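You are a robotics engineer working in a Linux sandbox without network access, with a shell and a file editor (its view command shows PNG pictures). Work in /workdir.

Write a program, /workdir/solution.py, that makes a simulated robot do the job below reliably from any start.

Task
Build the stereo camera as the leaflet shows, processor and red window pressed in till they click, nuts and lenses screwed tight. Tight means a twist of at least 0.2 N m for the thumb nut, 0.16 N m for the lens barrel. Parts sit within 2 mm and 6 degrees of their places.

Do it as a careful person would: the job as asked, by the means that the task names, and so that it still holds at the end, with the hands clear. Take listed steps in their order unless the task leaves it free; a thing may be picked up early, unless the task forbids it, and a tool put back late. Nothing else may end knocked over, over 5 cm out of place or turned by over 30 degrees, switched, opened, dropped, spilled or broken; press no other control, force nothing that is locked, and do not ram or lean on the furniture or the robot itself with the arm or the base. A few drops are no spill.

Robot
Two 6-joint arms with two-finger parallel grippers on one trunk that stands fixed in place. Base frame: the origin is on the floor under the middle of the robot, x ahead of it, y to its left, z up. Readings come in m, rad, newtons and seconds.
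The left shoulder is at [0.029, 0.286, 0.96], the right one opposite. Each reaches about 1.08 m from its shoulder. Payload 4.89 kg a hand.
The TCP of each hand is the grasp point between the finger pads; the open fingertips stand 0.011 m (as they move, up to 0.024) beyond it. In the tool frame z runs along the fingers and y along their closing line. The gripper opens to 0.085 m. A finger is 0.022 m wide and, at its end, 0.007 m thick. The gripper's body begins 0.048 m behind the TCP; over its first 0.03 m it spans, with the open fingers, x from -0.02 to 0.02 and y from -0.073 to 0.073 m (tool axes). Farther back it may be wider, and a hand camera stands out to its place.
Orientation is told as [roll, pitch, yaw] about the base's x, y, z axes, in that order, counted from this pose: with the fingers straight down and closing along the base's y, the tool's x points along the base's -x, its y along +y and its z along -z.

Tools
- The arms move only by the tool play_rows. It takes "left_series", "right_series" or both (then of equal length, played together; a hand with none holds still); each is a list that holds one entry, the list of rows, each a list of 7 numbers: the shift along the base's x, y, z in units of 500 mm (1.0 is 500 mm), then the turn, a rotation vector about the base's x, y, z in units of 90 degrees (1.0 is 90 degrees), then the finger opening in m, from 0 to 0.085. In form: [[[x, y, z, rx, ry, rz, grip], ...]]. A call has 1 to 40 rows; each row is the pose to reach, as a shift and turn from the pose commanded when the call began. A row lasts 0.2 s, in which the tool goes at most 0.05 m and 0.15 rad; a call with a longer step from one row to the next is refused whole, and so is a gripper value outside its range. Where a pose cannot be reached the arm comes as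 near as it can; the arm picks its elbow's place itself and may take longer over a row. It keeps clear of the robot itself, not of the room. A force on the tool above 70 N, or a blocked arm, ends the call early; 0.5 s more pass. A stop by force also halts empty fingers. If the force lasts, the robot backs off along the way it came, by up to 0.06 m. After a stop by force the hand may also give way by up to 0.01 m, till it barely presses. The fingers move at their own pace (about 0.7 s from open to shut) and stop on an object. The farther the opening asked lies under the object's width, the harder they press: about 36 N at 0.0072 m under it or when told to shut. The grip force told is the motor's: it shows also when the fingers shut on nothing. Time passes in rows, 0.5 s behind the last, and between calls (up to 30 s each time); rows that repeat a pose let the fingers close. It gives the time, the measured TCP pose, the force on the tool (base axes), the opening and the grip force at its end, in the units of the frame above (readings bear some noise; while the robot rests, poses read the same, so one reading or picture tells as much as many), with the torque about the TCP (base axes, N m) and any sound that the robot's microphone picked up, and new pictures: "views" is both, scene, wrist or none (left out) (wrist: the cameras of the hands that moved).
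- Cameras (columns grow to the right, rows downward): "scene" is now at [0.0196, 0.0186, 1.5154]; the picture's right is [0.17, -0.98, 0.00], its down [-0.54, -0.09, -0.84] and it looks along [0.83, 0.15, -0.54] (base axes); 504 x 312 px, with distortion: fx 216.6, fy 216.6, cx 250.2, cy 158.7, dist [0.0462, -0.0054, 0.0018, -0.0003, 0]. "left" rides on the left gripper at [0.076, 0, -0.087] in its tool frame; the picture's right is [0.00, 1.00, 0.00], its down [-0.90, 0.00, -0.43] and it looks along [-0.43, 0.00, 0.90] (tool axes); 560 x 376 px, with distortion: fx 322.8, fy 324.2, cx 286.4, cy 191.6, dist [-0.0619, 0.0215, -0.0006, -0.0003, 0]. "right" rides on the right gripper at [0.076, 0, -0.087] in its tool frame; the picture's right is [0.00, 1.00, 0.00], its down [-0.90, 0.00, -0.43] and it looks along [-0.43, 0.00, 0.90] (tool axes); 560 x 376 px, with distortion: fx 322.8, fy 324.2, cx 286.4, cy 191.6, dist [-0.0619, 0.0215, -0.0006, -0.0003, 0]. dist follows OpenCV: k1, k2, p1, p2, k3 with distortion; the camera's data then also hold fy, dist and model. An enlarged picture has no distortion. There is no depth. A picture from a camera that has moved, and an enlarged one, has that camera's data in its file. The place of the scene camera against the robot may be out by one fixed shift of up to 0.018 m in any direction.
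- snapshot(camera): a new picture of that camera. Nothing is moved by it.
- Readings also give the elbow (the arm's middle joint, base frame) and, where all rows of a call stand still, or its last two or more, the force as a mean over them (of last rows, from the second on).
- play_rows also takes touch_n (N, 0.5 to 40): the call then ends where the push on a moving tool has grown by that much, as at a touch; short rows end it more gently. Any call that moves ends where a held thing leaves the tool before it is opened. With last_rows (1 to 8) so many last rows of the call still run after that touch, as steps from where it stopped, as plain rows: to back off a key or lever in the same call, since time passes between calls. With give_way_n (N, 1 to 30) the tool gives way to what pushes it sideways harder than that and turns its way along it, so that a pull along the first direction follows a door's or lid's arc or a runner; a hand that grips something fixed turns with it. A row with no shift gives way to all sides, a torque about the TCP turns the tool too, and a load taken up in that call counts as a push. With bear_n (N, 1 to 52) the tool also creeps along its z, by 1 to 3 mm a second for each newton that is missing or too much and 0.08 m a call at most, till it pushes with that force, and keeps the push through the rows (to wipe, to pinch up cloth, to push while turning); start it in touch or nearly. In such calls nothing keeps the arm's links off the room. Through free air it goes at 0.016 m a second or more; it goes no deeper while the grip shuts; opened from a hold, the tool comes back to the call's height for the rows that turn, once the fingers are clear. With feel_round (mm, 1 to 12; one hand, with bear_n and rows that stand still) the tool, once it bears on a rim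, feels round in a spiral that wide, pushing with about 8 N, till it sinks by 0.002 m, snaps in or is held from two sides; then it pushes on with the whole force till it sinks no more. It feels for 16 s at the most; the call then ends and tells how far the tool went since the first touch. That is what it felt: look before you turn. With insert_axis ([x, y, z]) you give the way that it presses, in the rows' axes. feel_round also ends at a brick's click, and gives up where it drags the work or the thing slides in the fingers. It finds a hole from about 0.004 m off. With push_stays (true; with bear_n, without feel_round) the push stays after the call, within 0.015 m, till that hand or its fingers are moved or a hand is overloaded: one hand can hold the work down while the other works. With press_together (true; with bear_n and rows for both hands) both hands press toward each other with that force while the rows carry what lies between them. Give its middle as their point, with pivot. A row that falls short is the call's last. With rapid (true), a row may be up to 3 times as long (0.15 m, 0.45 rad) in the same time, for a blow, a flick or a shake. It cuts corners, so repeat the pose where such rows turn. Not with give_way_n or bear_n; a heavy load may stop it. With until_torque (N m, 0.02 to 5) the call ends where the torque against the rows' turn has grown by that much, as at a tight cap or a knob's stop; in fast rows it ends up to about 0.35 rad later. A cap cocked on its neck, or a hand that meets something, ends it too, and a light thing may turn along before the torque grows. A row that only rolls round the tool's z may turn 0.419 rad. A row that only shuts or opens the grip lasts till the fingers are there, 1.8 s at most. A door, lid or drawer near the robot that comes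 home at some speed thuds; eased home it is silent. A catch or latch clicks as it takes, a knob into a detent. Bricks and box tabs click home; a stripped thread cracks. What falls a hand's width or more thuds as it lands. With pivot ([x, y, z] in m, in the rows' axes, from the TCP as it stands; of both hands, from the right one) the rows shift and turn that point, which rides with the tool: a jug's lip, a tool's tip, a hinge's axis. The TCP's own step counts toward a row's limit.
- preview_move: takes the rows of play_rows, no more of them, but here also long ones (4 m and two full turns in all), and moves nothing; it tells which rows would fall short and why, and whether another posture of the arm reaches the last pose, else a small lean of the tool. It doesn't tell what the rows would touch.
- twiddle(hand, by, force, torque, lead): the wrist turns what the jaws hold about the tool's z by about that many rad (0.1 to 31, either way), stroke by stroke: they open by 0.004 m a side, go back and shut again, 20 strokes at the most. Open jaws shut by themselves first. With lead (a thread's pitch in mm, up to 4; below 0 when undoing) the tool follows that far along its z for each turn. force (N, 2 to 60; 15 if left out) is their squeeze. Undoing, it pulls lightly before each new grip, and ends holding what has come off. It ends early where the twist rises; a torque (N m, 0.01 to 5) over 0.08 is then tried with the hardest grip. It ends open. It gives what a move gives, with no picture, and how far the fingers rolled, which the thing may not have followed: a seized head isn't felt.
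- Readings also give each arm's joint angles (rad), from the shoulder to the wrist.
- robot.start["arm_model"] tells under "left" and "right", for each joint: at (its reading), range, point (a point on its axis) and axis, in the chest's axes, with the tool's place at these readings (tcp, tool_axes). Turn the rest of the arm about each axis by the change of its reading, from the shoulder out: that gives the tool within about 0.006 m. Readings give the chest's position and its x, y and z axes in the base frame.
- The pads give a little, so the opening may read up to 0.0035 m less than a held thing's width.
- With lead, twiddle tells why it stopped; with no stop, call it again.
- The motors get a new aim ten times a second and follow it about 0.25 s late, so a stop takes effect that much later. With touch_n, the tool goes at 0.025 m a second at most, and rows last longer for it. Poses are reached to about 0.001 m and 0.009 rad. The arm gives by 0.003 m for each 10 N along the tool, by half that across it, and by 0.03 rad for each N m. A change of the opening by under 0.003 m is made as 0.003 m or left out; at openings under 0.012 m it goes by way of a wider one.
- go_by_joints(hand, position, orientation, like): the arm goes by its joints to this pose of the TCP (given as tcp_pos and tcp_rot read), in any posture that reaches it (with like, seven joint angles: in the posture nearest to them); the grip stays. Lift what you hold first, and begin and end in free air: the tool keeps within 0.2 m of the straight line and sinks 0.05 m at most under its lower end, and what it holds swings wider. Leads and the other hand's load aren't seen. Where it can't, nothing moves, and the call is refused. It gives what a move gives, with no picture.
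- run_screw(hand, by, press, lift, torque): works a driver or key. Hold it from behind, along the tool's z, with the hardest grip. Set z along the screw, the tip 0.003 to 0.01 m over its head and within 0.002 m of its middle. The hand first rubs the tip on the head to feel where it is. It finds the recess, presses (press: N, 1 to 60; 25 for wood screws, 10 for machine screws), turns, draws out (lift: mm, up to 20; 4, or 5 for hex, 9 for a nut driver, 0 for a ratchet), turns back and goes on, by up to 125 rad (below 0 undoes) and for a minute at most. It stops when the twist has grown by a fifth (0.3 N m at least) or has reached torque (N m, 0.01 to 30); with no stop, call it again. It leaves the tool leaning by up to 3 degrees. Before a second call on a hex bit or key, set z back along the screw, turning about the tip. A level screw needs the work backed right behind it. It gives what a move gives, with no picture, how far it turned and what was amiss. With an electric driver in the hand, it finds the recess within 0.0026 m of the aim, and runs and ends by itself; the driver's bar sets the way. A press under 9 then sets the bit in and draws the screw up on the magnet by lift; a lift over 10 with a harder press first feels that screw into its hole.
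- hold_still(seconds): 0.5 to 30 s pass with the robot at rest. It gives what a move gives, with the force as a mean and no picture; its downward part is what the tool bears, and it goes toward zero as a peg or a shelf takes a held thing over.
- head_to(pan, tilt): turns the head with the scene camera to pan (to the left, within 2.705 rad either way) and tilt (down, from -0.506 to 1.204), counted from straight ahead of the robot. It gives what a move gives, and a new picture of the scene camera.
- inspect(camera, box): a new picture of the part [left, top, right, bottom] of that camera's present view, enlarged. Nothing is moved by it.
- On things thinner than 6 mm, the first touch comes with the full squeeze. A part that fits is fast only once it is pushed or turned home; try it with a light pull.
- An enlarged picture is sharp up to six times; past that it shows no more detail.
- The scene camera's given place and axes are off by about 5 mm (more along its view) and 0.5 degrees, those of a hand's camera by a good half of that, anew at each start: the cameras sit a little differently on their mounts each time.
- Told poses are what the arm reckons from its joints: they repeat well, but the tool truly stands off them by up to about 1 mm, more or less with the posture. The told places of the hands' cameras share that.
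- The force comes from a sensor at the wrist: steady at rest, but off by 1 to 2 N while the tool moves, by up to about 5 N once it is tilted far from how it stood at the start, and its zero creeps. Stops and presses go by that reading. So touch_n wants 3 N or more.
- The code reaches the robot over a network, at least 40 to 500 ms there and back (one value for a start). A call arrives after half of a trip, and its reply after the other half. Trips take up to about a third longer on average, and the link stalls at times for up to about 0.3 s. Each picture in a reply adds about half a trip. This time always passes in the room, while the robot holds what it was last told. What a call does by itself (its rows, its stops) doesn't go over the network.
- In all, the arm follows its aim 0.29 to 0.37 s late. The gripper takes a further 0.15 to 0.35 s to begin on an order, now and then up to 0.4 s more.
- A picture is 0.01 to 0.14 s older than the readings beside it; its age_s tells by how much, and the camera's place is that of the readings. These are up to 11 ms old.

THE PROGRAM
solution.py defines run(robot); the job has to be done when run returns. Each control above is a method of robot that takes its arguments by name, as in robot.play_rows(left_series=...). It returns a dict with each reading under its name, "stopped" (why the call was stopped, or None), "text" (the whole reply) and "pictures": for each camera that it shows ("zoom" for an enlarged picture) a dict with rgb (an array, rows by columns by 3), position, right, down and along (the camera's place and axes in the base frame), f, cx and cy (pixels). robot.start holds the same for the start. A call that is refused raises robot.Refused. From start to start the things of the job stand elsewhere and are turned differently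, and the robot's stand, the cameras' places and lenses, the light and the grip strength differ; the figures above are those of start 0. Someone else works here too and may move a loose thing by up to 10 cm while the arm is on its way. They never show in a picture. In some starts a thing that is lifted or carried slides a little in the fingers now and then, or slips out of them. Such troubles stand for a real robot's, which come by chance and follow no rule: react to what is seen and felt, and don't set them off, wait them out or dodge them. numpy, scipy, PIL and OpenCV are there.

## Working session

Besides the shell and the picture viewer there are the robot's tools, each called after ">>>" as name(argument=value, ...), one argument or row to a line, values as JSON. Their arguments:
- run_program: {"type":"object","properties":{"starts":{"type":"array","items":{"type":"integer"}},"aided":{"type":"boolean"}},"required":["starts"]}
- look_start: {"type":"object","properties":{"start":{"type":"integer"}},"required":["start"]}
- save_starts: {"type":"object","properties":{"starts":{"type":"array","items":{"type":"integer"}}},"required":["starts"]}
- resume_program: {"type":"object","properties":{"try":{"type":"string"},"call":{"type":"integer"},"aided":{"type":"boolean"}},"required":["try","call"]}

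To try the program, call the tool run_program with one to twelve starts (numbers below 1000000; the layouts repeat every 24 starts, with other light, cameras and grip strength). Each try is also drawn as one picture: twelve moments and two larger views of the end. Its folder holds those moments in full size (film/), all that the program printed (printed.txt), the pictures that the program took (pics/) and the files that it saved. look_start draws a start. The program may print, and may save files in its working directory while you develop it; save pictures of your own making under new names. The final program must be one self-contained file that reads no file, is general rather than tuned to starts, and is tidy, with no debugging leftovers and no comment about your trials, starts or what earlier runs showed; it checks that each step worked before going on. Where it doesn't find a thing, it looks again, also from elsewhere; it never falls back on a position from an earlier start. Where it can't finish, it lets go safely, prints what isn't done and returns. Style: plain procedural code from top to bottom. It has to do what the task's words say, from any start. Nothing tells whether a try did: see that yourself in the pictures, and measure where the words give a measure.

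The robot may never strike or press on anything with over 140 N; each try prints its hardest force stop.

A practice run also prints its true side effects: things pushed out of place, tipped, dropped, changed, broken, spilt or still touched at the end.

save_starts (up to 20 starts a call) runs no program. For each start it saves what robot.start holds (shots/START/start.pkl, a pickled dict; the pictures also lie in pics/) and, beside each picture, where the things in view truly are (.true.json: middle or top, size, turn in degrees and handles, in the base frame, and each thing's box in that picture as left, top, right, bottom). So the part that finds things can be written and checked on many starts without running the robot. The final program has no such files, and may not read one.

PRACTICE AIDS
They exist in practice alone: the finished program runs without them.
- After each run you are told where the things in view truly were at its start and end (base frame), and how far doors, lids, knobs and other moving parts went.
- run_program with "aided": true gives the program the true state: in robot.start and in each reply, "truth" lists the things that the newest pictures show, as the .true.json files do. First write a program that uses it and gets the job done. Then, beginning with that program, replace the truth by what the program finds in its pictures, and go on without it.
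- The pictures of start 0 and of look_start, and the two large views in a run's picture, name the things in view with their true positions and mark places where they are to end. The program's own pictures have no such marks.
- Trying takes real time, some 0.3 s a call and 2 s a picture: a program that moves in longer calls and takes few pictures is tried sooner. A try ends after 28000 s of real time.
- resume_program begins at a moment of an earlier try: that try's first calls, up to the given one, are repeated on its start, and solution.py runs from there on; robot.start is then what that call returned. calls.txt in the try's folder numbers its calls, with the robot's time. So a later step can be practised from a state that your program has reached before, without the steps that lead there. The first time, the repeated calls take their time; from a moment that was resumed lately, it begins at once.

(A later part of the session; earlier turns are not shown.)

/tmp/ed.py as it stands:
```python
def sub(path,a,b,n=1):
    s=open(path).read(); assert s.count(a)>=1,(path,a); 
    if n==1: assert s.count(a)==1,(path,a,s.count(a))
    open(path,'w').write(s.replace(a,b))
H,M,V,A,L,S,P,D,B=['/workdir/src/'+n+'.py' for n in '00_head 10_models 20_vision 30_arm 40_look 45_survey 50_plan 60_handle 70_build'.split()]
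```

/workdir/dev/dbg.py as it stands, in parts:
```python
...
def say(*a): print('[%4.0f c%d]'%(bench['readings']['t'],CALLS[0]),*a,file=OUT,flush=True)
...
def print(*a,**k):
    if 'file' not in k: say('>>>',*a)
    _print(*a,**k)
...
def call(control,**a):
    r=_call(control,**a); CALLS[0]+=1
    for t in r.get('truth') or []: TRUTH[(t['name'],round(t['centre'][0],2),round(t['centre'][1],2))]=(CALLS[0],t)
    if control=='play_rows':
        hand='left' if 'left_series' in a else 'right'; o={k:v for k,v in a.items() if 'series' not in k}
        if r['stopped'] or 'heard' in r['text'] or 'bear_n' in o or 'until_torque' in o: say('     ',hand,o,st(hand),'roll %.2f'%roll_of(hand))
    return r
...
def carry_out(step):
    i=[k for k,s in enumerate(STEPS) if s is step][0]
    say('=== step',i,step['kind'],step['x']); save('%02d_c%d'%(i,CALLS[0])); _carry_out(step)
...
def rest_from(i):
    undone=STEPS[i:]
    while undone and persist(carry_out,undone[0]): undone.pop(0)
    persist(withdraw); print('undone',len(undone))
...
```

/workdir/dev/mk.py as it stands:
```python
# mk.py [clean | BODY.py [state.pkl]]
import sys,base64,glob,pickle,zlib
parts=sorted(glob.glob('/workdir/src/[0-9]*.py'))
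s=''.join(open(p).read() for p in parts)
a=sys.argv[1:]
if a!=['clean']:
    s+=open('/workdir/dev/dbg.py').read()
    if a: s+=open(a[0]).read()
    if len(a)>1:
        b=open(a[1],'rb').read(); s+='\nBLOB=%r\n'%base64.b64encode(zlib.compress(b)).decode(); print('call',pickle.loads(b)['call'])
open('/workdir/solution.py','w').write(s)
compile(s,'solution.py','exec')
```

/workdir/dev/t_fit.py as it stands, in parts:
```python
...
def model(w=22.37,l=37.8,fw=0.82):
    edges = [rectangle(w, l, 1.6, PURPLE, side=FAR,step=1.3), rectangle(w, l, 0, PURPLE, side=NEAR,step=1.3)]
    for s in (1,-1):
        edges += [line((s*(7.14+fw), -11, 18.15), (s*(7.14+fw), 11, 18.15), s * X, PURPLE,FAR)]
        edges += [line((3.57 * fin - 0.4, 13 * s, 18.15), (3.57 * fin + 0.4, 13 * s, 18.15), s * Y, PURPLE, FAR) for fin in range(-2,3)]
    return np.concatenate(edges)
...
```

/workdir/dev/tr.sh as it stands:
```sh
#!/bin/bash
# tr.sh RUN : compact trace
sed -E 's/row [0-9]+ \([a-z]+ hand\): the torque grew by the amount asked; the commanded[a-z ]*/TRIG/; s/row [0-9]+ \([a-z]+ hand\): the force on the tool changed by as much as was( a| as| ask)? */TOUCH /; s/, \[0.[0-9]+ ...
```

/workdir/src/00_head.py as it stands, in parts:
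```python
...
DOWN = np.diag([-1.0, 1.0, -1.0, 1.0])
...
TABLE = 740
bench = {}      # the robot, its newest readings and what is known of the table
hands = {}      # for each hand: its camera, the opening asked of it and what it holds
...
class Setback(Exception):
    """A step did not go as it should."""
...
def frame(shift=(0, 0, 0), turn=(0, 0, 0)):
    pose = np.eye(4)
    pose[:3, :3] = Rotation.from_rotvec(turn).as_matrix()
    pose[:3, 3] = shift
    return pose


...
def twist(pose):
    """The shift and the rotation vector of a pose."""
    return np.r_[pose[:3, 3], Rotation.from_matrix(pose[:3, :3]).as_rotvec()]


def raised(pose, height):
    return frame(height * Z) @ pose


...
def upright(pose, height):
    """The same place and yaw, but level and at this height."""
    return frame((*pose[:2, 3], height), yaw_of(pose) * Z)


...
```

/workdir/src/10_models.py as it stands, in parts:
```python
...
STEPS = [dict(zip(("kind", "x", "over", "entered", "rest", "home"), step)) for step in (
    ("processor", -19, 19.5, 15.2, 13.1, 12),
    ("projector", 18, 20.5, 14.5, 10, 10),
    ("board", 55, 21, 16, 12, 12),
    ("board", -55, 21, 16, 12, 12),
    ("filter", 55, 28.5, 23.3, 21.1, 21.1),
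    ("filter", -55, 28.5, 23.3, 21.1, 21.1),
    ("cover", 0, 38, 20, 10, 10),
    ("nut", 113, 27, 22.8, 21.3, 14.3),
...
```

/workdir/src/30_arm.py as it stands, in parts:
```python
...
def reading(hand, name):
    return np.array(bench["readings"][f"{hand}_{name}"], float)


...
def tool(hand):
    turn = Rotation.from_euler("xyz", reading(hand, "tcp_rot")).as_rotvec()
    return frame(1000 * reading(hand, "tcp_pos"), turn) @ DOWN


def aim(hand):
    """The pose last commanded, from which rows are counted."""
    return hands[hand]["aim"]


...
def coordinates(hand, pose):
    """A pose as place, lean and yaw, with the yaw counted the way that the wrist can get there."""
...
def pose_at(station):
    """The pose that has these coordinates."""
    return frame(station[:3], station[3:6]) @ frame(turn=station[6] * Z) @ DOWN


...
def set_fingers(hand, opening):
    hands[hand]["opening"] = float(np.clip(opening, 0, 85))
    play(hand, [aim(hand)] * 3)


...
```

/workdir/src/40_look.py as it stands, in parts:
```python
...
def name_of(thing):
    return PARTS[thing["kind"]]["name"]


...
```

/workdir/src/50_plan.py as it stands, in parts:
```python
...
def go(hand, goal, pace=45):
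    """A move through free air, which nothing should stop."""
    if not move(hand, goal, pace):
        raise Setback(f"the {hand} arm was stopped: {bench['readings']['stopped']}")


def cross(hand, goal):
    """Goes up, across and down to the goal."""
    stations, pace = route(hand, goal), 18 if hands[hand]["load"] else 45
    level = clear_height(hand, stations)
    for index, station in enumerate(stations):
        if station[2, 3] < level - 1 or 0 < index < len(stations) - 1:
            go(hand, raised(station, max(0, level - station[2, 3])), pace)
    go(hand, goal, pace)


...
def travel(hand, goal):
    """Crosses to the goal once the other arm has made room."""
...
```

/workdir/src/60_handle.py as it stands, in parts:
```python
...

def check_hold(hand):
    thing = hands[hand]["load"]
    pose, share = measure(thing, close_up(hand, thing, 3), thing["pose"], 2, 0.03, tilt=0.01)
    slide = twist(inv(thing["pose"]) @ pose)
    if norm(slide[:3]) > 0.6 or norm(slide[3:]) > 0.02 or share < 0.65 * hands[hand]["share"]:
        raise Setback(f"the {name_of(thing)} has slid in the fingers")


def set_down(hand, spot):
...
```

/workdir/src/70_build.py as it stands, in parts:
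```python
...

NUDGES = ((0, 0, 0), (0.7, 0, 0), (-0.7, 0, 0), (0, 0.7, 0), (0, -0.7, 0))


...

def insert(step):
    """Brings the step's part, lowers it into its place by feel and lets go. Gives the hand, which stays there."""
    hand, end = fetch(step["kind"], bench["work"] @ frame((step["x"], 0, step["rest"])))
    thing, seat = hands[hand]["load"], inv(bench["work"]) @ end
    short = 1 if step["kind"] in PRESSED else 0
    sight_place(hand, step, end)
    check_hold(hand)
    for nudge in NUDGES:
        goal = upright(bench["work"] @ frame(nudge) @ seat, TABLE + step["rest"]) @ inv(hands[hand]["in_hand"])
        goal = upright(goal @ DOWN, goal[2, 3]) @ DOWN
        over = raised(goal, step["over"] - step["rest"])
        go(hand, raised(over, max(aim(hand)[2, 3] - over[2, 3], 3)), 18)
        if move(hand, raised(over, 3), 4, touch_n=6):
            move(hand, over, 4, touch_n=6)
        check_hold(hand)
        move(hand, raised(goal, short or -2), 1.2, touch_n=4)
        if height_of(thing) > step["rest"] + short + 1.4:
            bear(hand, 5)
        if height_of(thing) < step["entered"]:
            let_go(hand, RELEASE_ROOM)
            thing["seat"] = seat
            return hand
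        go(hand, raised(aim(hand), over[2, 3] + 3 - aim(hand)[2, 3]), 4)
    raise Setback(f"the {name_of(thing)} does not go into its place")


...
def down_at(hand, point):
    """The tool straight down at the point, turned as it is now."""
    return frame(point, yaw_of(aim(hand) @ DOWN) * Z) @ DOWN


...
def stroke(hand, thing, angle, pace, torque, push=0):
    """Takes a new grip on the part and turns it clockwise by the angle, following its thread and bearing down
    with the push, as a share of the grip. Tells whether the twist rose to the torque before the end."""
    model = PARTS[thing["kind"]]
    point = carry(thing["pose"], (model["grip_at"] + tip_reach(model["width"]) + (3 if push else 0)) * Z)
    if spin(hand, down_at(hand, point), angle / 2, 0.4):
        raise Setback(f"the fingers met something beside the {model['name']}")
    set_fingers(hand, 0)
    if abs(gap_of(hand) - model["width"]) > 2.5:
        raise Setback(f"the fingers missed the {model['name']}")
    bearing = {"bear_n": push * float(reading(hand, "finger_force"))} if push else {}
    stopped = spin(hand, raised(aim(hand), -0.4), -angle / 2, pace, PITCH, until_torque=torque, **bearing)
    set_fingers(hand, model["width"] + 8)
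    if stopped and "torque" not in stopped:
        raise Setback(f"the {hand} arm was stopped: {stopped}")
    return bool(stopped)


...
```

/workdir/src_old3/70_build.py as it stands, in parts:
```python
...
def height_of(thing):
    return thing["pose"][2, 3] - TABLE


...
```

```bash
cd /workdir && python3 - <<'E'
exec(open('/tmp/ed.py').read())
sub(P,'''def cross(hand, goal):''','''def settle(hand, goal):
    """The arm stops a little off its aim: this asks for the rest again until the tool stands at the nearby goal."""
    for _ in range(5):
        miss = twist(inv(goal) @ tool(hand))
        if norm(miss[:2]) < 0.3 and abs(miss[5]) < 0.002:
            return
        hands[hand]["aim"] = tool(hand)
        go(hand, goal, 4)


def cross(hand, goal):''')
sub(D,'''def check_hold(hand):
    thing = hands[hand]["load"]
''','''def check_hold(hand):
    """Measures again how the load sits in the fingers, which may have changed only a little."""
    thing = hands[hand]["load"]
''')
sub(D,'''        raise Setback(f"the {name_of(thing)} has slid in the fingers")
''','''        raise Setback(f"the {name_of(thing)} has slid in the fingers")
    thing["pose"], hands[hand]["in_hand"] = pose, inv(tool(hand)) @ pose
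''')
sub(B,'''NUDGES = ((0, 0, 0), (0.7, 0, 0), (-0.7, 0, 0), (0, 0.7, 0), (0, -0.7, 0))
''','''NUDGES = [frame(), *(frame(0.7 * way) for way in (X, -X, Y, -Y)), *(frame(turn=0.005 * way) for way in (Z, -Z))]
''')
sub(B,'''def insert(step):''','''def placing(hand, place, height):
    """The upright pose of the tool that holds its load at this height over the place."""
    pose = upright(place, TABLE + height) @ inv(hands[hand]["in_hand"])
    return upright(pose @ DOWN, pose[2, 3]) @ DOWN


def insert(step):''')
sub(B,'''        goal = upright(bench["work"] @ frame(nudge) @ seat, TABLE + step["rest"]) @ inv(hands[hand]["in_hand"])
        goal = upright(goal @ DOWN, goal[2, 3]) @ DOWN
        over = raised(goal, step["over"] - step["rest"])
        go(hand, raised(over, max(aim(hand)[2, 3] - over[2, 3], 3)), 18)
        if move(hand, raised(over, 3), 4, touch_n=6):
            move(hand, over, 4, touch_n=6)
        check_hold(hand)
        move(hand, raised(goal, short or -2), 1.2, touch_n=4)
''','''        place = bench["work"] @ nudge @ seat
        over = placing(hand, place, step["over"])
        go(hand, raised(over, max(aim(hand)[2, 3] - over[2, 3], 3)), 18)
        free = move(hand, over, 4, touch_n=6)
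        check_hold(hand)
        if free:
            settle(hand, placing(hand, place, step["over"]))
        move(hand, placing(hand, place, step["rest"] + (short or -2)), 1.2, touch_n=4)
''')
sub(M,'''("cover", 0, 38, 20, 10, 10)''','''("cover", 0, 38, 16, 10, 10)''')
E
cat >> dev/dbg.py <<'E'
_settle=settle
def settle(hand,goal):
    c=CALLS[0]; a=twist(inv(goal)@tool(hand)); _settle(hand,goal); b=twist(inv(goal)@tool(hand))
    say('   settle',CALLS[0]-c,a[:3],np.degrees(a[3:]),'->',b[:3],np.degrees(b[3:]))
_move=move
def move(hand,goal,pace=45,**o):
    r=_move(hand,goal,pace,**o)
    if pace==1.2 and hands[hand]['load']:
        b=twist(inv(goal)@tool(hand)); say('   landed',hands[hand]['load']['kind'],b[:3],np.degrees(b[3:]))
    return r
_spin=spin
def spin(hand,start,end,pace,lead=0,**o):
    z=tool(hand)[2,3],aim(hand)[2,3]; r=_spin(hand,start,end,pace,lead,**o)
    if 'ZLOG' in globals(): say('   spin z %.1f aim %.1f start %.1f -> %.1f aim %.1f'%(*z,start[2,3],tool(hand)[2,3],aim(hand)[2,3]),o)
    return r
E
cat > dev/b_c2.py <<'E'
ZLOG=1
def body(robot):
    carry_out(STEPS[6]); carry_out(STEPS[7])
E
python3 dev/mk.py dev/b_c2.py runs/043_start58/state_06_c360.pkl
```

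```text
call 360
```

>>> resume_program(
  try="043_start58",
  call=360,
  aided=true,
)

```text
start 58: the program crashed; ended at 804 s after 53 calls; force stops 0; side effects: none; picture: runs/045_start58/film.png
truly, at the start (base frame, m): back plate middle [0.815, 0.171, 0.752], turned -79.0 degrees; sensor board middle [0.634, 0.364, 0.747], turned 169.0 degrees; filter cell middle [0.928, 0.246, 0.747], turned -26.0 degrees; sensor board middle [0.919, -0.203, 0.747], turned -161.0 degrees; filter cell middle [0.642, 0.025, 0.747], turned 67.0 degrees; dot projector middle [0.762, -0.289, 0.752], turned -68.0 degrees; front cover middle [0.996, -0.021, 0.757], turned 92.0 degrees; processor module middle [0.685, 0.128, 0.749], turned 140.0 degrees; thumb nut middle [0.932, 0.161, 0.747], turned -136.0 degrees; thumb nut middle [0.793, -0.135, 0.747], turned -124.0 degrees; lens barrel middle [0.795, 0.458, 0.756], turned -75.0 degrees; lens barrel middle [0.772, -0.01, 0.756], turned 162.0 degrees
truly, at the end (base frame, m): back plate middle [0.816, 0.171, 0.752], turned -79.0 degrees; sensor board middle [0.826, 0.118, 0.759], turned 100.0 degrees; filter cell middle [0.805, 0.226, 0.768], turned -32.0 degrees; sensor board middle [0.805, 0.226, 0.759], turned 100.0 degrees; filter cell middle [0.825, 0.118, 0.768], turned 62.0 degrees; dot projector middle [0.819, 0.154, 0.762], turned -38.0 degrees; front cover middle [0.816, 0.172, 0.767], turned -79.0 degrees; processor module middle [0.812, 0.19, 0.762], turned 101.0 degrees; thumb nut middle [0.929, 0.179, 0.753], turned -174.0 degrees; thumb nut middle [0.793, -0.135, 0.747], turned -124.0 degrees; projector window middle [0.914, 0.018, 0.748], turned 9.0 degrees; lens barrel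 middle [0.772, -0.01, 0.756], turned 162.0 degrees; leaflet middle [1.162, 0.091, 0.873], turned -92.0 degrees
 call last):
  File "<frozen runpy>", line 203, in _run_module_as_main
  File "<frozen runpy>", line 88, in _run_code
  File "solution.py", line 1748, in run
    if 'BLOB' in globals(): restore(robot,BLOB); body(robot)
                                                 ~~~~^^^^^^^
  File "solution.py", line 1784, in body
    carry_out(STEPS[6]); carry_out(STEPS[7])
                         ~~~~~~~~~^^^^^^^^^^
  File "solution.py", line 1741, in carry_out
    say('=== step',i,step['kind'],step['x']); save('%02d_c%d'%(i,CALLS[0])); _carry_out(step)
                                                                             ~~~~~~~~~~^^^^^^
  File "solution.py", line 1526, in carry_out
    hand = insert(step)
  File "solution.py", line 1405, in insert
    hand, end = fetch(step["kind"], bench["work"] @ frame((step["x"], 0, step["rest"])))
                ~~~~~^^^^^^^^^^^^^^^^^^^^^^^^^^^^^^^^^^^^^^^^^^^^^^^^^^^^^^^^^^^^^^^^^^^
  File "solution.py", line 1357, in fetch
    elif not relay(thing, goal[:3, 3], lambda spot: any(stretch_left(hand, spot[:3, 3]) > 25 for hand in able)):
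             ~~~~~^^^^^^^^^^^^^^^^^^^^^^^^^^^^^^^^^^^^^^^^^^^^^^^^^^^^^^^^^^^^^^^^^^^^^^^^^^^^^^^^^^^^^^^^^^^^^
  File "solution.py", line 1291, in relay
    set_down(hand, spot)
    ~~~~~~~~^^^^^^^^^^^^
  File "solution.py", line 1720, in g
    say(name,show(*a)); t=_time.process_time(); return f(*a,**k)
                                                       ~^^^^^^^^
  File "solution.py", line 1274, in set_down
    travel(hand, raised(spot @ inv(hands[hand]["in_hand"]), 12))
    ~~~~~~^^^^^^^^^^^^^^^^^^^^^^^^^^^^^^^^^^^^^^^^^^^^^^^^^^^^^^
  File "solution.py", line 1152, in travel
    cross(hand, goal)
    ~~~~~^^^^^^^^^^^^
  File "solution.py", line 1137, in cross
    go(hand, raised(station, max(0, level - station[2, 3])), pace)
    ~~^^^^^^^^^^^^^^^^^^^^^^^^^^^^^^^^^^^^^^^^^^^^^^^^^^^^^^^^^^^^
  File "solution.py", line 1117, in go
    if not move(hand, goal, pace):
           ~~~~^^^^^^^^^^^^^^^^^^
  File "solution.py", line 1773, in move
    r=_move(hand,goal,pace,**o)
  File "solution.py", line 519, in move
    if play(hand, rows, **options)["stopped"]:
       ~~~~^^^^^^^^^^^^^^^^^^^^^^^
  File "solution.py", line 506, in play
    raise Setback(f"the {PARTS[load['kind']]['name']} slipped out of the fingers")
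<run_path>.Setback: the thumb nut slipped out of the fingers
```

```bash
cd /workdir && W=170 dev/tr.sh 045_start58 | grep -v truth | grep "settle\|landed\|Setback\|see\|bear_n': 5"; W=170 dev/tr.sh 045_start58 | grep -v truth | tail -32
```

```text
[ 701 c365] see 0 cover share 0.88 n 389 d [-0.59 0.47 0.15] [0. 0.11 0.07] at [995.35 -21.19 740.15]
[ 708 c369] see 1 cover share 0.79 n 388 d [0.45 0.94 0.29] [ 0.03 -0.05 -0.11] at [994.39 -20.77 740.44]
[ 746 c382] see 2 cover share 0.97 n 393 d [ 0.29 -0.03 -0.16] [ 0.02 -0.17 -0.13] at [679.55 140.78 739.84]
[ 753 c386] see 3 cover share 0.93 n 248 d [ 0.05 0.06 -0.05] [ 0.05 -0.02 -0.03] at [679.48 140.82 739.79]
[ 762 c389] see 4 plate share 1.00 n 89 d [-0.52 0.19 0.1 ] [ 0.09 -0.03 0.81] at [815.29 171.74 740.1 ]
[ 762 c390] see 5 cover share 0.91 n 249 d [-0.27 -0.18 0.18] [-0.35 0.12 -0.12] at [743.9 113.49 793.17]
[ 768 c393] see 6 cover share 0.94 n 249 d [ 0.01 -0.03 -0. ] [-0.05 0.01 0.01] at [815.22 172.2 777.67]
[ 774 c398] settle 5 [0.38 0.15 0.33] [-0.29 0.23 0.73] -> [-0.47 -0.21 0.13] [0.4 0.4 0.33]
[ 780 c399] landed cover [ 0.17 0.72 -2.37] [0.23 0.12 0.27]
[ 786 c403] see 7 cover share 0.95 n 373 d [-0.14 0.44 -0.11] [-0.18 0.04 -0.23] at [815.68 171.96 749.99]
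[ 794 c407] see 8 nut share 0.99 n 78 d [ 0.05 -0.68 -0.05] [ 0. 0.02 -0. ] at [932.2 160.52 739.95]
[ 800 c411] see 9 nut share 0.91 n 70 d [-0.14 0.04 -0.01] [-0.04 0.01 0. ] at [932.06 160.56 739.94]
[ 689 c360] === step 6 cover 0
[ 689 c360] pick ('right', 'cover', ([995.8 , -20.58]), 'lean 0.66', 'posture', ([14.73, 0.11, 1.48]))
[ 701 c365] see 0 cover share 0.88 n 389 d [-0.59 0.47 0.15] [0. 0.11 0.07] at [995.35 -21.19 740.15]
[ 708 c369] see 1 cover share 0.79 n 388 d [0.45 0.94 0.29] [ 0.03 -0.05 -0.11] at [994.39 -20.77 740.44]
[ 708 c369] set_down ('right', ([680., 140.]), '92')
[ 708 c369] route [[990, -52], [956, -211], [716, -211], [676, 109]]
[ 730 c375] right {'touch_n': 4} p [675.2 109.6 774.8] F [-0.7 -0.1 -0.5] T [ 0.04 -0.07 -0.12] gap 58.4/25 TOUCH load [ 6.51 -138.94 0.44] roll 1.17
[ 730 c375] let_go p [675.2 109.6 774.8] F [-0.7 -0.1 -0.5] T [ 0.04 -0.07 -0.12] gap 58.4/25 TOUCH load [ 6.51 -138.94 0.44]
[ 733 c377] pick ('left', 'cover', ([679.53, 140.49]), 'lean 0.00', 'posture', ([168.08, -0.23, 1.83]))
[ 746 c382] see 2 cover share 0.97 n 393 d [ 0.29 -0.03 -0.16] [ 0.02 -0.17 -0.13] at [679.55 140.78 739.84]
[ 753 c386] see 3 cover share 0.93 n 248 d [ 0.05 0.06 -0.05] [ 0.05 -0.02 -0.03] at [679.48 140.82 739.79]
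[ 762 c389] see 4 plate share 1.00 n 89 d [-0.52 0.19 0.1 ] [ 0.09 -0.03 0.81] at [815.29 171.74 740.1 ]
[ 762 c390] see 5 cover share 0.91 n 249 d [-0.27 -0.18 0.18] [-0.35 0.12 -0.12] at [743.9 113.49 793.17]
[ 768 c393] see 6 cover share 0.94 n 249 d [ 0.01 -0.03 -0. ] [-0.05 0.01 0.01] at [815.22 172.2 777.67]
[ 774 c398] settle 5 [0.38 0.15 0.33] [-0.29 0.23 0.73] -> [-0.47 -0.21 0.13] [0.4 0.4 0.33]
[ 780 c399] left {'touch_n': 4} p [816.1 172.1 776. ] F [-0.2 -0.7 1.7] T [ 0.07 -0.01 0.05] gap 54.0/25 TOUCH load [-0.2 0.37 10.27] roll -1.25
[ 780 c399] landed cover [ 0.17 0.72 -2.37] [0.23 0.12 0.27]
[ 780 c399] let_go p [816.1 172.1 776. ] F [-0.2 -0.7 1.7] T [ 0.07 -0.01 0.05] gap 54.0/25 TOUCH load [-0.2 0.37 10.27]
[ 782 c400] confirm ('cover', 10)
[ 786 c403] see 7 cover share 0.95 n 373 d [-0.14 0.44 -0.11] [-0.18 0.04 -0.23] at [815.68 171.96 749.99]
[ 786 c403] === step 7 nut 113
[ 786 c403] pick ('left', 'nut', ([932.15, 161.2 ]), 'lean 0.15', 'posture', ([48.44, -0.14, -0.12]))
[ 794 c407] see 8 nut share 0.99 n 78 d [ 0.05 -0.68 -0.05] [ 0. 0.02 -0. ] at [932.2 160.52 739.95]
[ 800 c411] see 9 nut share 0.91 n 70 d [-0.14 0.04 -0.01] [-0.04 0.01 0. ] at [932.06 160.56 739.94]
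[ 800 c411] set_down ('left', ([900., 160.]), '-0')
[ 802 c412] left {} p [935.5 159.6 820.3] F [0. 0.5 1.1] T [-0.05 0.04 0. ] gap 0.0/20 row 6 (left hand): the held thing left the tool; the commanded pose i load [ 33.13 
[ 802 c412] let_go p [935.5 159.6 820.3] F [0. 0.5 1.1] T [-0.05 0.04 0. ] gap 0.0/20 row 6 (left hand): the held thing left the tool; the commanded pose i load [ 33.13 1
[ 804 c413] forget nut [932.07 160.46 791.34]
[ 804 c413] cpu 6
```

```bash
cd /workdir && cat > dev/b_small.py <<'E'
def body(robot):
    hand='left'
    goal=frame((815,172,TABLE+130),-1.4*Z)@DOWN
    travel(hand,goal)
    def raw(d,rows=2):
        r=call('play_rows',left_series=[[[*(np.array(d[:3])/500),*(np.array(d[3:])/(pi/2)),0.085]]*rows]); 
        return r
    cmd=np.zeros(6)
    def show(tag):
        e=np.r_[(tool(hand)-goal)[:3,3],1000*twist(tool(hand)@inv(goal))[3:]]
        print(tag,'cmd',np.r_[cmd[:3],1000*cmd[3:]].round(1),'real',e.round(1),(1000*reading(hand,'joint angles')).round().astype(int))
    show('0')
    for axis,step,seq in ((5,0.004,[1,1,1,1,-1,-1,-1,-1,-1,-1,-1,-1,1,1,1,1,0,0]),(1,0.4,[1,1,1,1,-1,-1,-1,-1,-1,-1,1,1]),(0,0.4,[1,1,1,-1,-1,-1,-1,-1,1,1]),(2,2,[-1,-1,-1,-1])):
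        for s in seq:
            d=np.zeros(6); d[axis]=s*step; cmd+=d; raw(d); show(axis)
E
python3 dev/mk.py dev/b_small.py runs/043_start58/state_06_c360.pkl
```

```text
call 360
```

>>> resume_program(
  try="043_start58",
  call=360,
  aided=true,
)

```text
start 58: the program ran to its end; ended at 748 s after 46 calls; force stops 0; side effects: none; picture: runs/046_start58/film.png
truly, at the start (base frame, m): back plate middle [0.815, 0.171, 0.752], turned -79.0 degrees; sensor board middle [0.634, 0.364, 0.747], turned 169.0 degrees; filter cell middle [0.928, 0.246, 0.747], turned -26.0 degrees; sensor board middle [0.919, -0.203, 0.747], turned -161.0 degrees; filter cell middle [0.642, 0.025, 0.747], turned 67.0 degrees; dot projector middle [0.762, -0.289, 0.752], turned -68.0 degrees; front cover middle [0.996, -0.021, 0.757], turned 92.0 degrees; processor module middle [0.685, 0.128, 0.749], turned 140.0 degrees; thumb nut middle [0.932, 0.161, 0.747], turned -136.0 degrees; thumb nut middle [0.793, -0.135, 0.747], turned -124.0 degrees; lens barrel middle [0.795, 0.458, 0.756], turned -75.0 degrees; lens barrel middle [0.772, -0.01, 0.756], turned 162.0 degrees
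truly, at the end (base frame, m): back plate middle [0.815, 0.171, 0.752], turned -79.0 degrees; sensor board middle [0.826, 0.118, 0.759], turned 100.0 degrees; filter cell middle [0.805, 0.226, 0.768], turned -32.0 degrees; sensor board middle [0.805, 0.226, 0.759], turned 100.0 degrees; filter cell middle [0.825, 0.118, 0.768], turned 62.0 degrees; dot projector middle [0.819, 0.154, 0.762], turned -38.0 degrees; front cover middle [0.996, -0.021, 0.757], turned 92.0 degrees; processor module middle [0.812, 0.19, 0.762], turned 101.0 degrees; thumb nut middle [0.932, 0.161, 0.747], turned -136.0 degrees; thumb nut middle [0.793, -0.135, 0.747], turned -124.0 degrees; projector window middle [0.914, 0.018, 0.748], turned 9.0 degrees; lens barrel middle [0.772, -0.01, 0.756], turned 162.0 degrees; leaflet middle [1.162, 0.091, 0.873], turned -92.0 degrees
0.8 0.  0.  0.  0. ] real [  0.2   1.2   0.2   5.8  -4.1 -12. ] [  148   831     0  1089  1925  1578 -1264]
1 cmd [0.  0.4 0.  0.  0.  0. ] real [  0.    0.1   0.1   5.8  -4.1 -12. ] [  150   833     0  1087  1923  1578 -1262]
1 cmd [0. 0. 0. 0. 0. 0.] real [  0.    0.2   0.1   5.8  -4.1 -12. ] [  150   833     0  1087  1923  1578 -1262]
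1 cmd [ 0.  -0.4  0.   0.   0.   0. ] real [  0.    0.2   0.1   5.8  -4.1 -12. ] [  150   833     0  1087  1923  1578 -1262]
1 cmd [ 0.  -0.8  0.   0.   0.   0. ] real [  0.1  -0.8   0.3   5.8  -4.1 -12. ] [  150   834     0  1086  1923  1578 -1260]
1 cmd [ 0.  -0.4  0.   0.   0.   0. ] real [  0.2  -0.8   0.4   5.8  -4.1 -12. ] [  150   834     0  1086  1923  1578 -1260]
1 cmd [0. 0. 0. 0. 0. 0.] real [  0.2   0.3   0.3   5.8  -4.1 -12. ] [  150   833     0  1087  1923  1578 -1262]
0 cmd [0.4 0.  0.  0.  0.  0. ] real [  0.2   0.3   0.2   5.8  -4.1 -12. ] [  150   833     0  1087  1923  1578 -1262]
0 cmd [0.8 0.  0.  0.  0.  0. ] real [  1.1   0.3  -0.4   5.8  -4.1 -12. ] [  150   836     0  1084  1923  1578 -1262]
0 cmd [1.2 0.  0.  0.  0.  0. ] real [  1.    0.2  -0.4   5.8  -4.1 -12. ] [  150   836     0  1084  1923  1578 -1262]
0 cmd [0.8 0.  0.  0.  0.  0. ] real [  1.    0.2  -0.4   5.8  -4.1 -12. ] [  150   836     0  1084  1923  1578 -1262]
0 cmd [0.4 0.  0.  0.  0.  0. ] real [  1.    0.2  -0.4   5.8  -4.1 -12. ] [  150   836     0  1084  1923  1578 -1262]
0 cmd [0. 0. 0. 0. 0. 0.] real [  0.1   0.2  -0.5   5.8  -4.1 -12. ] [  150   833     0  1089  1925  1578 -1262]
0 cmd [-0.4  0.   0.   0.   0.   0. ] real [  0.1   0.3  -0.5   5.8  -4.1 -12. ] [  150   833     0  1089  1925  1578 -1262]
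0 cmd [-0.8  0.   0.   0.   0.   0. ] real [ -0.9   0.1  -0.2   5.8  -4.1 -12. ] [  150   831     0  1093  1929  1578 -1262]
0 cmd [-0.4  0.   0.   0.   0.   0. ] real [ -0.9   0.1  -0.2   5.8  -4.1 -12. ] [  150   831     0  1093  1927  1578 -1262]
0 cmd [0. 0. 0. 0. 0. 0.] real [ -0.1   0.3  -0.6   5.8  -4.1 -12. ] [  150   833     0  1089  1925  1578 -1262]
2 cmd [ 0.  0. -2.  0.  0.  0.] real [ -0.1   0.1  -2.5   5.8  -4.1 -12. ] [  150   834     0  1091  1930  1578 -1262]
2 cmd [ 0.  0. -4.  0.  0.  0.] real [  0.    0.2  -4.5   5.8  -4.1 -12. ] [  150   836     0  1093  1934  1578 -1262]
2 cmd [ 0.  0. -6.  0.  0.  0.] real [ -0.2   0.1  -6.6   5.8  -4.1 -12. ] [  150   838     0  1094  1937  1578 -1262]
2 cmd [ 0.  0. -8.  0.  0.  0.] real [ -0.1   0.1  -8.5   5.8  -4.1 -12. ] [  150   840     0  1096  1941  1578 -1262]
```

```bash
cd /workdir && cat runs/046_start58/printed.txt | sed -E 's/  +/ /g'
```

```text
0 cmd [0. 0. 0. 0. 0. 0.] real [ 0.1 -0.1 0.4 5.8 -4.1 -12. ] [ 150 833 0 1087 1923 1578 -1262]
5 cmd [0. 0. 0. 0. 0. 4.] real [ 0.1 0. 0.3 5.8 -4.1 -12. ] [ 150 833 0 1087 1923 1578 -1262]
5 cmd [0. 0. 0. 0. 0. 8.] real [ 0.1 0. 0.3 5.8 -4.1 -3. ] [ 150 833 0 1087 1923 1578 -1253]
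5 cmd [ 0. 0. 0. 0. 0. 12.] real [ 0.1 0. 0.3 5.8 -4.1 -3. ] [ 150 833 0 1087 1923 1578 -1253]
5 cmd [ 0. 0. 0. 0. 0. 16.] real [ 0.1 0. 0.3 6.8 -3.9 5. ] [ 150 833 0 1087 1923 1578 -1244]
5 cmd [ 0. 0. 0. 0. 0. 12.] real [ 0.1 0. 0.3 5.8 -4.1 -3. ] [ 150 833 0 1087 1923 1578 -1253]
5 cmd [0. 0. 0. 0. 0. 8.] real [ 0.1 0. 0.3 5.8 -4.1 -3. ] [ 150 833 0 1087 1923 1578 -1253]
5 cmd [0. 0. 0. 0. 0. 4.] real [ 0.1 0. 0.3 5.8 -4.1 -3. ] [ 150 833 0 1087 1923 1578 -1253]
5 cmd [0. 0. 0. 0. 0. 0.] real [ 0.1 0. 0.4 5.8 -4.1 -12. ] [ 150 833 0 1087 1923 1578 -1262]
5 cmd [ 0. 0. 0. 0. 0. -4.] real [ 0.1 0. 0.4 5.8 -4.1 -12. ] [ 150 833 0 1087 1923 1578 -1262]
5 cmd [ 0. 0. 0. 0. 0. -8.] real [ 0.1 0. 0.4 6.7 -4. -21. ] [ 150 833 0 1087 1923 1578 -1271]
5 cmd [ 0. 0. 0. 0. 0. -12.] real [ 0.1 0. 0.4 6.7 -4. -21. ] [ 150 833 0 1087 1923 1578 -1271]
5 cmd [ 0. 0. 0. 0. 0. -16.] real [ 0.1 0. 0.4 5.7 -4.2 -29. ] [ 150 833 0 1087 1923 1578 -1279]
5 cmd [ 0. 0. 0. 0. 0. -12.] real [ 0.1 0. 0.4 5.7 -4.2 -29. ] [ 150 833 0 1087 1923 1578 -1279]
5 cmd [ 0. 0. 0. 0. 0. -8.] real [ 0.1 0. 0.4 5.9 -5.1 -21. ] [ 150 833 0 1087 1923 1578 -1271]
5 cmd [ 0. 0. 0. 0. 0. -4.] real [ 0.1 0. 0.4 5.9 -5.1 -21. ] [ 150 833 0 1087 1923 1578 -1271]
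5 cmd [0. 0. 0. 0. 0. 0.] real [ 0.1 0.1 0.4 5.8 -4.1 -12. ] [ 150 833 0 1087 1923 1578 -1262]
5 cmd [0. 0. 0. 0. 0. 0.] real [ 0.1 0.1 0.4 5.8 -4.1 -12. ] [ 150 833 0 1087 1923 1578 -1262]
5 cmd [0. 0. 0. 0. 0. 0.] real [ 0.1 0. 0.4 5.8 -4.1 -12. ] [ 150 833 0 1087 1923 1578 -1262]
1 cmd [0. 0.4 0. 0. 0. 0. ] real [ 0.1 0.1 0.4 5.8 -4.1 -12. ] [ 150 833 0 1087 1923 1578 -1262]
1 cmd [0. 0.8 0. 0. 0. 0. ] real [ 0.2 1.2 0.2 5.8 -4.1 -12. ] [ 148 831 0 1089 1925 1578 -1264]
1 cmd [0. 1.2 0. 0. 0. 0. ] real [ 0.2 1.2 0.2 5.8 -4.1 -12. ] [ 148 831 0 1089 1925 1578 -1264]
1 cmd [0. 1.6 0. 0. 0. 0. ] real [ 0.2 1.2 0.2 5.8 -4.1 -12. ] [ 148 831 0 1089 1925 1578 -1264]
1 cmd [0. 1.2 0. 0. 0. 0. ] real [ 0.2 1.2 0.2 5.8 -4.1 -12. ] [ 148 831 0 1089 1925 1578 -1264]
1 cmd [0. 0.8 0. 0. 0. 0. ] real [ 0.2 1.2 0.2 5.8 -4.1 -12. ] [ 148 831 0 1089 1925 1578 -1264]
1 cmd [0. 0.4 0. 0. 0. 0. ] real [ 0. 0.1 0.1 5.8 -4.1 -12. ] [ 150 833 0 1087 1923 1578 -1262]
1 cmd [0. 0. 0. 0. 0. 0.] real [ 0. 0.2 0.1 5.8 -4.1 -12. ] [ 150 833 0 1087 1923 1578 -1262]
1 cmd [ 0. -0.4 0. 0. 0. 0. ] real [ 0. 0.2 0.1 5.8 -4.1 -12. ] [ 150 833 0 1087 1923 1578 -1262]
1 cmd [ 0. -0.8 0. 0. 0. 0. ] real [ 0.1 -0.8 0.3 5.8 -4.1 -12. ] [ 150 834 0 1086 1923 1578 -1260]
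1 cmd [ 0. -0.4 0. 0. 0. 0. ] real [ 0.2 -0.8 0.4 5.8 -4.1 -12. ] [ 150 834 0 1086 1923 1578 -1260]
1 cmd [0. 0. 0. 0. 0. 0.] real [ 0.2 0.3 0.3 5.8 -4.1 -12. ] [ 150 833 0 1087 1923 1578 -1262]
0 cmd [0.4 0. 0. 0. 0. 0. ] real [ 0.2 0.3 0.2 5.8 -4.1 -12. ] [ 150 833 0 1087 1923 1578 -1262]
0 cmd [0.8 0. 0. 0. 0. 0. ] real [ 1.1 0.3 -0.4 5.8 -4.1 -12. ] [ 150 836 0 1084 1923 1578 -1262]
0 cmd [1.2 0. 0. 0. 0. 0. ] real [ 1. 0.2 -0.4 5.8 -4.1 -12. ] [ 150 836 0 1084 1923 1578 -1262]
0 cmd [0.8 0. 0. 0. 0. 0. ] real [ 1. 0.2 -0.4 5.8 -4.1 -12. ] [ 150 836 0 1084 1923 1578 -1262]
0 cmd [0.4 0. 0. 0. 0. 0. ] real [ 1. 0.2 -0.4 5.8 -4.1 -12. ] [ 150 836 0 1084 1923 1578 -1262]
0 cmd [0. 0. 0. 0. 0. 0.] real [ 0.1 0.2 -0.5 5.8 -4.1 -12. ] [ 150 833 0 1089 1925 1578 -1262]
0 cmd [-0.4 0. 0. 0. 0. 0. ] real [ 0.1 0.3 -0.5 5.8 -4.1 -12. ] [ 150 833 0 1089 1925 1578 -1262]
0 cmd [-0.8 0. 0. 0. 0. 0. ] real [ -0.9 0.1 -0.2 5.8 -4.1 -12. ] [ 150 831 0 1093 1929 1578 -1262]
0 cmd [-0.4 0. 0. 0. 0. 0. ] real [ -0.9 0.1 -0.2 5.8 -4.1 -12. ] [ 150 831 0 1093 1927 1578 -1262]
0 cmd [0. 0. 0. 0. 0. 0.] real [ -0.1 0.3 -0.6 5.8 -4.1 -12. ] [ 150 833 0 1089 1925 1578 -1262]
2 cmd [ 0. 0. -2. 0. 0. 0.] real [ -0.1 0.1 -2.5 5.8 -4.1 -12. ] [ 150 834 0 1091 1930 1578 -1262]
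2 cmd [ 0. 0. -4. 0. 0. 0.] real [ 0. 0.2 -4.5 5.8 -4.1 -12. ] [ 150 836 0 1093 1934 1578 -1262]
2 cmd [ 0. 0. -6. 0. 0. 0.] real [ -0.2 0.1 -6.6 5.8 -4.1 -12. ] [ 150 838 0 1094 1937 1578 -1262]
2 cmd [ 0. 0. -8. 0. 0. 0.] real [ -0.1 0.1 -8.5 5.8 -4.1 -12. ] [ 150 840 0 1096 1941 1578 -1262]
```

```bash
cd /workdir && python3 - <<'E'
exec(open('/tmp/ed.py').read())
s=open(P).read()
a=s.index('def settle('); b=s.index('def cross(')
s=s[:a]+'''def settle(hand, goal):
    """The arm is set in whole millimetres and half degrees: trims it to the setting nearest to the goal."""
    grain = np.repeat([1, pi / 360], (3, 4))
    steps = np.round((coordinates(hand, goal) - coordinates(hand, tool(hand))) / grain)
    if steps.any():
        go(hand, pose_at(coordinates(hand, aim(hand)) + grain * steps), 4)


'''+s[b:]
open(P,'w').write(s)
sub(B,'''        move(hand, placing(hand, place, step["rest"] + (short or -2)), 1.2, touch_n=4)
''','''        move(hand, raised(aim(hand), step["rest"] + (short or -2) - height_of(thing)), 1.2, touch_n=4)
''')
sub(B,'''NUDGES = [frame(), *(frame(0.7 * way) for way in (X, -X, Y, -Y)), *(frame(turn=0.005 * way) for way in (Z, -Z))]
''','''NUDGES = [frame(), *(frame(turn=0.005 * way) for way in (Z, -Z)), *(frame(0.7 * way) for way in (Y, -Y, X, -X))]
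''')
s=open('dev/dbg.py').read()
s=s.replace('''    c=CALLS[0]; a=twist(inv(goal)@tool(hand)); _settle''','''    bench['goal']=goal; c=CALLS[0]; a=twist(inv(goal)@tool(hand)); _settle''').replace('''b=twist(inv(goal)@tool(hand)); say('   landed\'''','''b=twist(inv(bench['goal'])@tool(hand)); say('   landed\'''')
open('dev/dbg.py','w').write(s)
E
cat > dev/b_c2.py <<'E'
ZLOG=1
def body(robot):
    rest_from(6)
E
python3 dev/mk.py dev/b_c2.py runs/043_start58/state_06_c360.pkl; sed -n '/^def insert/,/^def confirm/p' src/70_build.py
```

```text
call 360
def insert(step):
    """Brings the step's part, lowers it into its place by feel and lets go. Gives the hand, which stays there."""
    hand, end = fetch(step["kind"], bench["work"] @ frame((step["x"], 0, step["rest"])))
    thing, seat = hands[hand]["load"], inv(bench["work"]) @ end
    short = 1 if step["kind"] in PRESSED else 0
    sight_place(hand, step, end)
    check_hold(hand)
    for nudge in NUDGES:
        place = bench["work"] @ nudge @ seat
        over = placing(hand, place, step["over"])
        go(hand, raised(over, max(aim(hand)[2, 3] - over[2, 3], 3)), 18)
        free = move(hand, over, 4, touch_n=6)
        check_hold(hand)
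        if free:
            settle(hand, placing(hand, place, step["over"]))
        move(hand, raised(aim(hand), step["rest"] + (short or -2) - height_of(thing)), 1.2, touch_n=4)
        if height_of(thing) > step["rest"] + short + 1.4:
            bear(hand, 5)
        if height_of(thing) < step["entered"]:
            let_go(hand, RELEASE_ROOM)
            thing["seat"] = seat
            return hand
        go(hand, raised(aim(hand), over[2, 3] + 3 - aim(hand)[2, 3]), 4)
    raise Setback(f"the {name_of(thing)} does not go into its place")


def confirm(hand, step, height):
```

>>> resume_program(
  try="043_start58",
  call=360,
  aided=true,
)

```text
start 58: the program ran to its end; ended at 1684 s after 455 calls; force stops 0; side effects: none; picture: runs/047_start58/film.png
truly, at the start (base frame, m): back plate middle [0.815, 0.171, 0.752], turned -79.0 degrees; sensor board middle [0.634, 0.364, 0.747], turned 169.0 degrees; filter cell middle [0.928, 0.246, 0.747], turned -26.0 degrees; sensor board middle [0.919, -0.203, 0.747], turned -161.0 degrees; filter cell middle [0.642, 0.025, 0.747], turned 67.0 degrees; dot projector middle [0.762, -0.289, 0.752], turned -68.0 degrees; front cover middle [0.996, -0.021, 0.757], turned 92.0 degrees; processor module middle [0.685, 0.128, 0.749], turned 140.0 degrees; thumb nut middle [0.932, 0.161, 0.747], turned -136.0 degrees; thumb nut middle [0.793, -0.135, 0.747], turned -124.0 degrees; lens barrel middle [0.795, 0.458, 0.756], turned -75.0 degrees; lens barrel middle [0.772, -0.01, 0.756], turned 162.0 degrees
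truly, at the end (base frame, m): back plate middle [0.815, 0.172, 0.752], turned -84.0 degrees; front cover middle [0.815, 0.172, 0.767], turned -84.0 degrees; thumb nut middle [0.827, 0.06, 0.762], turned 160.0 degrees; thumb nut middle [0.803, 0.284, 0.762], turned -179.0 degrees; projector window middle [0.817, 0.154, 0.786], turned -44.0 degrees; lens barrel middle [0.821, 0.118, 0.796], turned -85.0 degrees; lens barrel middle [0.81, 0.227, 0.796], turned 175.0 degrees
Setback: the front cover has slid in the fingers
undone 0
```

```bash
cd /workdir && W=170 dev/tr.sh 047_start58 | grep -v truth | grep "settle\|landed\|Setback\|bear_n': 5"; W=170 dev/tr.sh 047_start58 | grep "spin z\|STROKE" | grep -A22 -m1 "STROKE nut 0.1"
```

```text
[ 764 c390] >>> Setback: the front cover has slid in the fingers
[ 860 c423] settle 1 [-0.04 0.41 -0.26] [-0.23 0.23 0.95] -> [ 0.14 0.55 -0.16] [-0.17 -0.29 -0.02]
[ 866 c424] landed cover [ 0.1 0.74 27.94] [-0.17 0. -0.13]
[ 925 c458] settle 1 [-0.14 -0.25 -0.01] [-0.23 0.69 0.7 ] -> [-0.06 -0.19 0.09] [-0.29 -0.12 0.69]
[ 927 c459] landed nut [ 0.08 -0.2 6.29] [-0.29 -0.34 0.29]
[1163 c566] settle 0 [-0.28 -0.42 0.11] [ 0. 0.29 -0.16] -> [-0.28 -0.42 0.11] [ 0. 0.29 -0.16]
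[1166 c567] landed nut [-0.36 -0.48 6.21] [ 0.12 0.29 -0.16]
[1381 c666] settle 1 [ 0.46 0.2 -0.33] [ 0.12 0.29 -0.43] -> [ 0.41 0.29 -0.43] [0.11 0.29 0.03]
[1383 c667] landed window [-0.04 0.3 4.87] [0.11 0.17 0.03]
[1434 c698] settle 1 [-0.1 0.06 -0. ] [ 0.12 0.52 -0.55] -> [-0.1 -0.04 0.1 ] [ 0. 0. -0.04]
[1436 c699] landed lens [0.1 0.04 5.1 ] [ 0. 0. -0.04]
[1574 c765] settle 1 [ 0.23 -0.48 -0.26] [-0.29 0. -0.59] -> [0.51 0.3 0.24] [ 0.29 -0.11 -0.07]
[1576 c766] landed lens [0.72 0.38 5.44] [ 0.17 -0.11 -0.07]
[1028 c496] STROKE nut 0.1 True (263.0, -79.0)
[1031 c497] spin z 783.0 aim 783.0 start 786.0 -> 786.4 aim 786.2 {}
[1040 c499] spin z 786.4 aim 786.2 start 785.8 -> 783.4 aim 783.4 {'until_torque': 0.22, 'bear_n': 7.56}
[1042 c501] STROKE nut 0.22 False (252.0, -79.0)
[1045 c502] spin z 783.4 aim 783.4 start 786.0 -> 783.1 aim 783.1 {}
[1048 c504] spin z 783.1 aim 783.1 start 782.7 -> 782.6 aim 782.6 {'until_torque': 0.22, 'bear_n': 7.43}
[1050 c506] STROKE nut 0.22 True (251.0, -79.0)
[1052 c507] spin z 782.6 aim 782.6 start 786.0 -> 785.5 aim 785.9 {}
[1058 c509] spin z 785.6 aim 785.8 start 785.4 -> 783.0 aim 783.0 {'until_torque': 0.32, 'bear_n': 7.35}
[1060 c511] STROKE nut 0.32 False (248.0, -79.0)
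[1062 c512] spin z 783.1 aim 783.0 start 786.0 -> 782.7 aim 782.7 {}
[1068 c514] spin z 782.8 aim 782.7 start 782.3 -> 779.7 aim 779.7 {'until_torque': 0.32, 'bear_n': 7.29}
[1070 c516] STROKE nut 0.32 False (246.0, -79.0)
[1072 c517] spin z 779.7 aim 779.7 start 786.0 -> 782.9 aim 782.9 {}
[1078 c519] spin z 783.1 aim 783.0 start 782.6 -> 780.0 aim 780.0 {'until_torque': 0.32, 'bear_n': 7.53}
[1080 c521] STROKE nut 0.32 False (245.0, -79.0)
[1082 c522] spin z 780.0 aim 780.0 start 786.0 -> 782.8 aim 782.8 {}
[1088 c524] spin z 782.9 aim 782.8 start 782.4 -> 779.7 aim 779.7 {'until_torque': 0.32, 'bear_n': 7.40}
[1090 c526] STROKE nut 0.32 False (244.0, -79.0)
[1180 c576] spin z 788.4 aim 788.9 start 789.1 -> 788.7 aim 789.0 {}
[1188 c578] spin z 788.8 aim 788.9 start 788.5 -> 788.1 aim 787.8 {'until_torque': 0.1}
[1194 c580] spin z 788.1 aim 787.9 start 788.2 -> 787.8 aim 788.1 {}
[1200 c582] spin z 787.8 aim 788.0 start 787.6 -> 787.0 aim 786.8 {'until_torque': 0.1}
```

```bash
cd /workdir && python3 - <<'E'
exec(open('/tmp/ed.py').read())
sub(B,'''        raise Setback(f"the fingers met something beside the {model['name']}")
    set_fingers(hand, 0)
    if abs(gap_of''','''        raise Setback(f"the fingers met something beside the {model['name']}")
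    settle(hand, down_at(hand, point))
    set_fingers(hand, 0)
    if abs(gap_of''')
s=open('dev/dbg.py').read()
s=s.replace("""    say('   settle',""","""    if hands[hand]['load']: say('   settle',""")
open('dev/dbg.py','w').write(s)
E
python3 dev/mk.py; W=170 dev/tr.sh 047_start58 | grep -v truth | sed -n 8,16p
```

```text
[ 732 c375] let_go p [675.9 108.5 775.2] F [-1.1 -0.2 0. ] T [ 0.08 -0.08 -0.12] gap 58.4/25 TOUCH load [ 7.26 -138.31 0.53]
[ 736 c377] pick ('left', 'cover', ([680.29, 139.87]), 'lean 0.00', 'posture', ([168.08, -0.23, 1.83]))
[ 748 c382] see 2 cover share 0.97 n 393 d [ 0.21 0.33 -0.27] [ 0.02 -0.11 0.49] at [679.95 140.07 739.73]
[ 755 c386] see 3 cover share 0.93 n 252 d [0.09 0.04 0.02] [ 0.06 -0. -0.06] at [679.91 140.16 739.76]
[ 764 c389] see 4 plate share 1.00 n 103 d [-0.31 0.21 0.21] [ 0.16 -0.07 0.68] at [815.35 171.53 740.21]
[ 764 c390] see 5 cover share 0.30 n 252 d [-1.48 -1.66 -0.29] [-0.22 -0.82 -1.47] at [741.7 114.38 792.56]
[ 764 c390] >>> Setback: the front cover has slid in the fingers
[ 764 c390] take_stock 
[ 764 c390] set_down ('left', ([680., 100.]), '-96')
```

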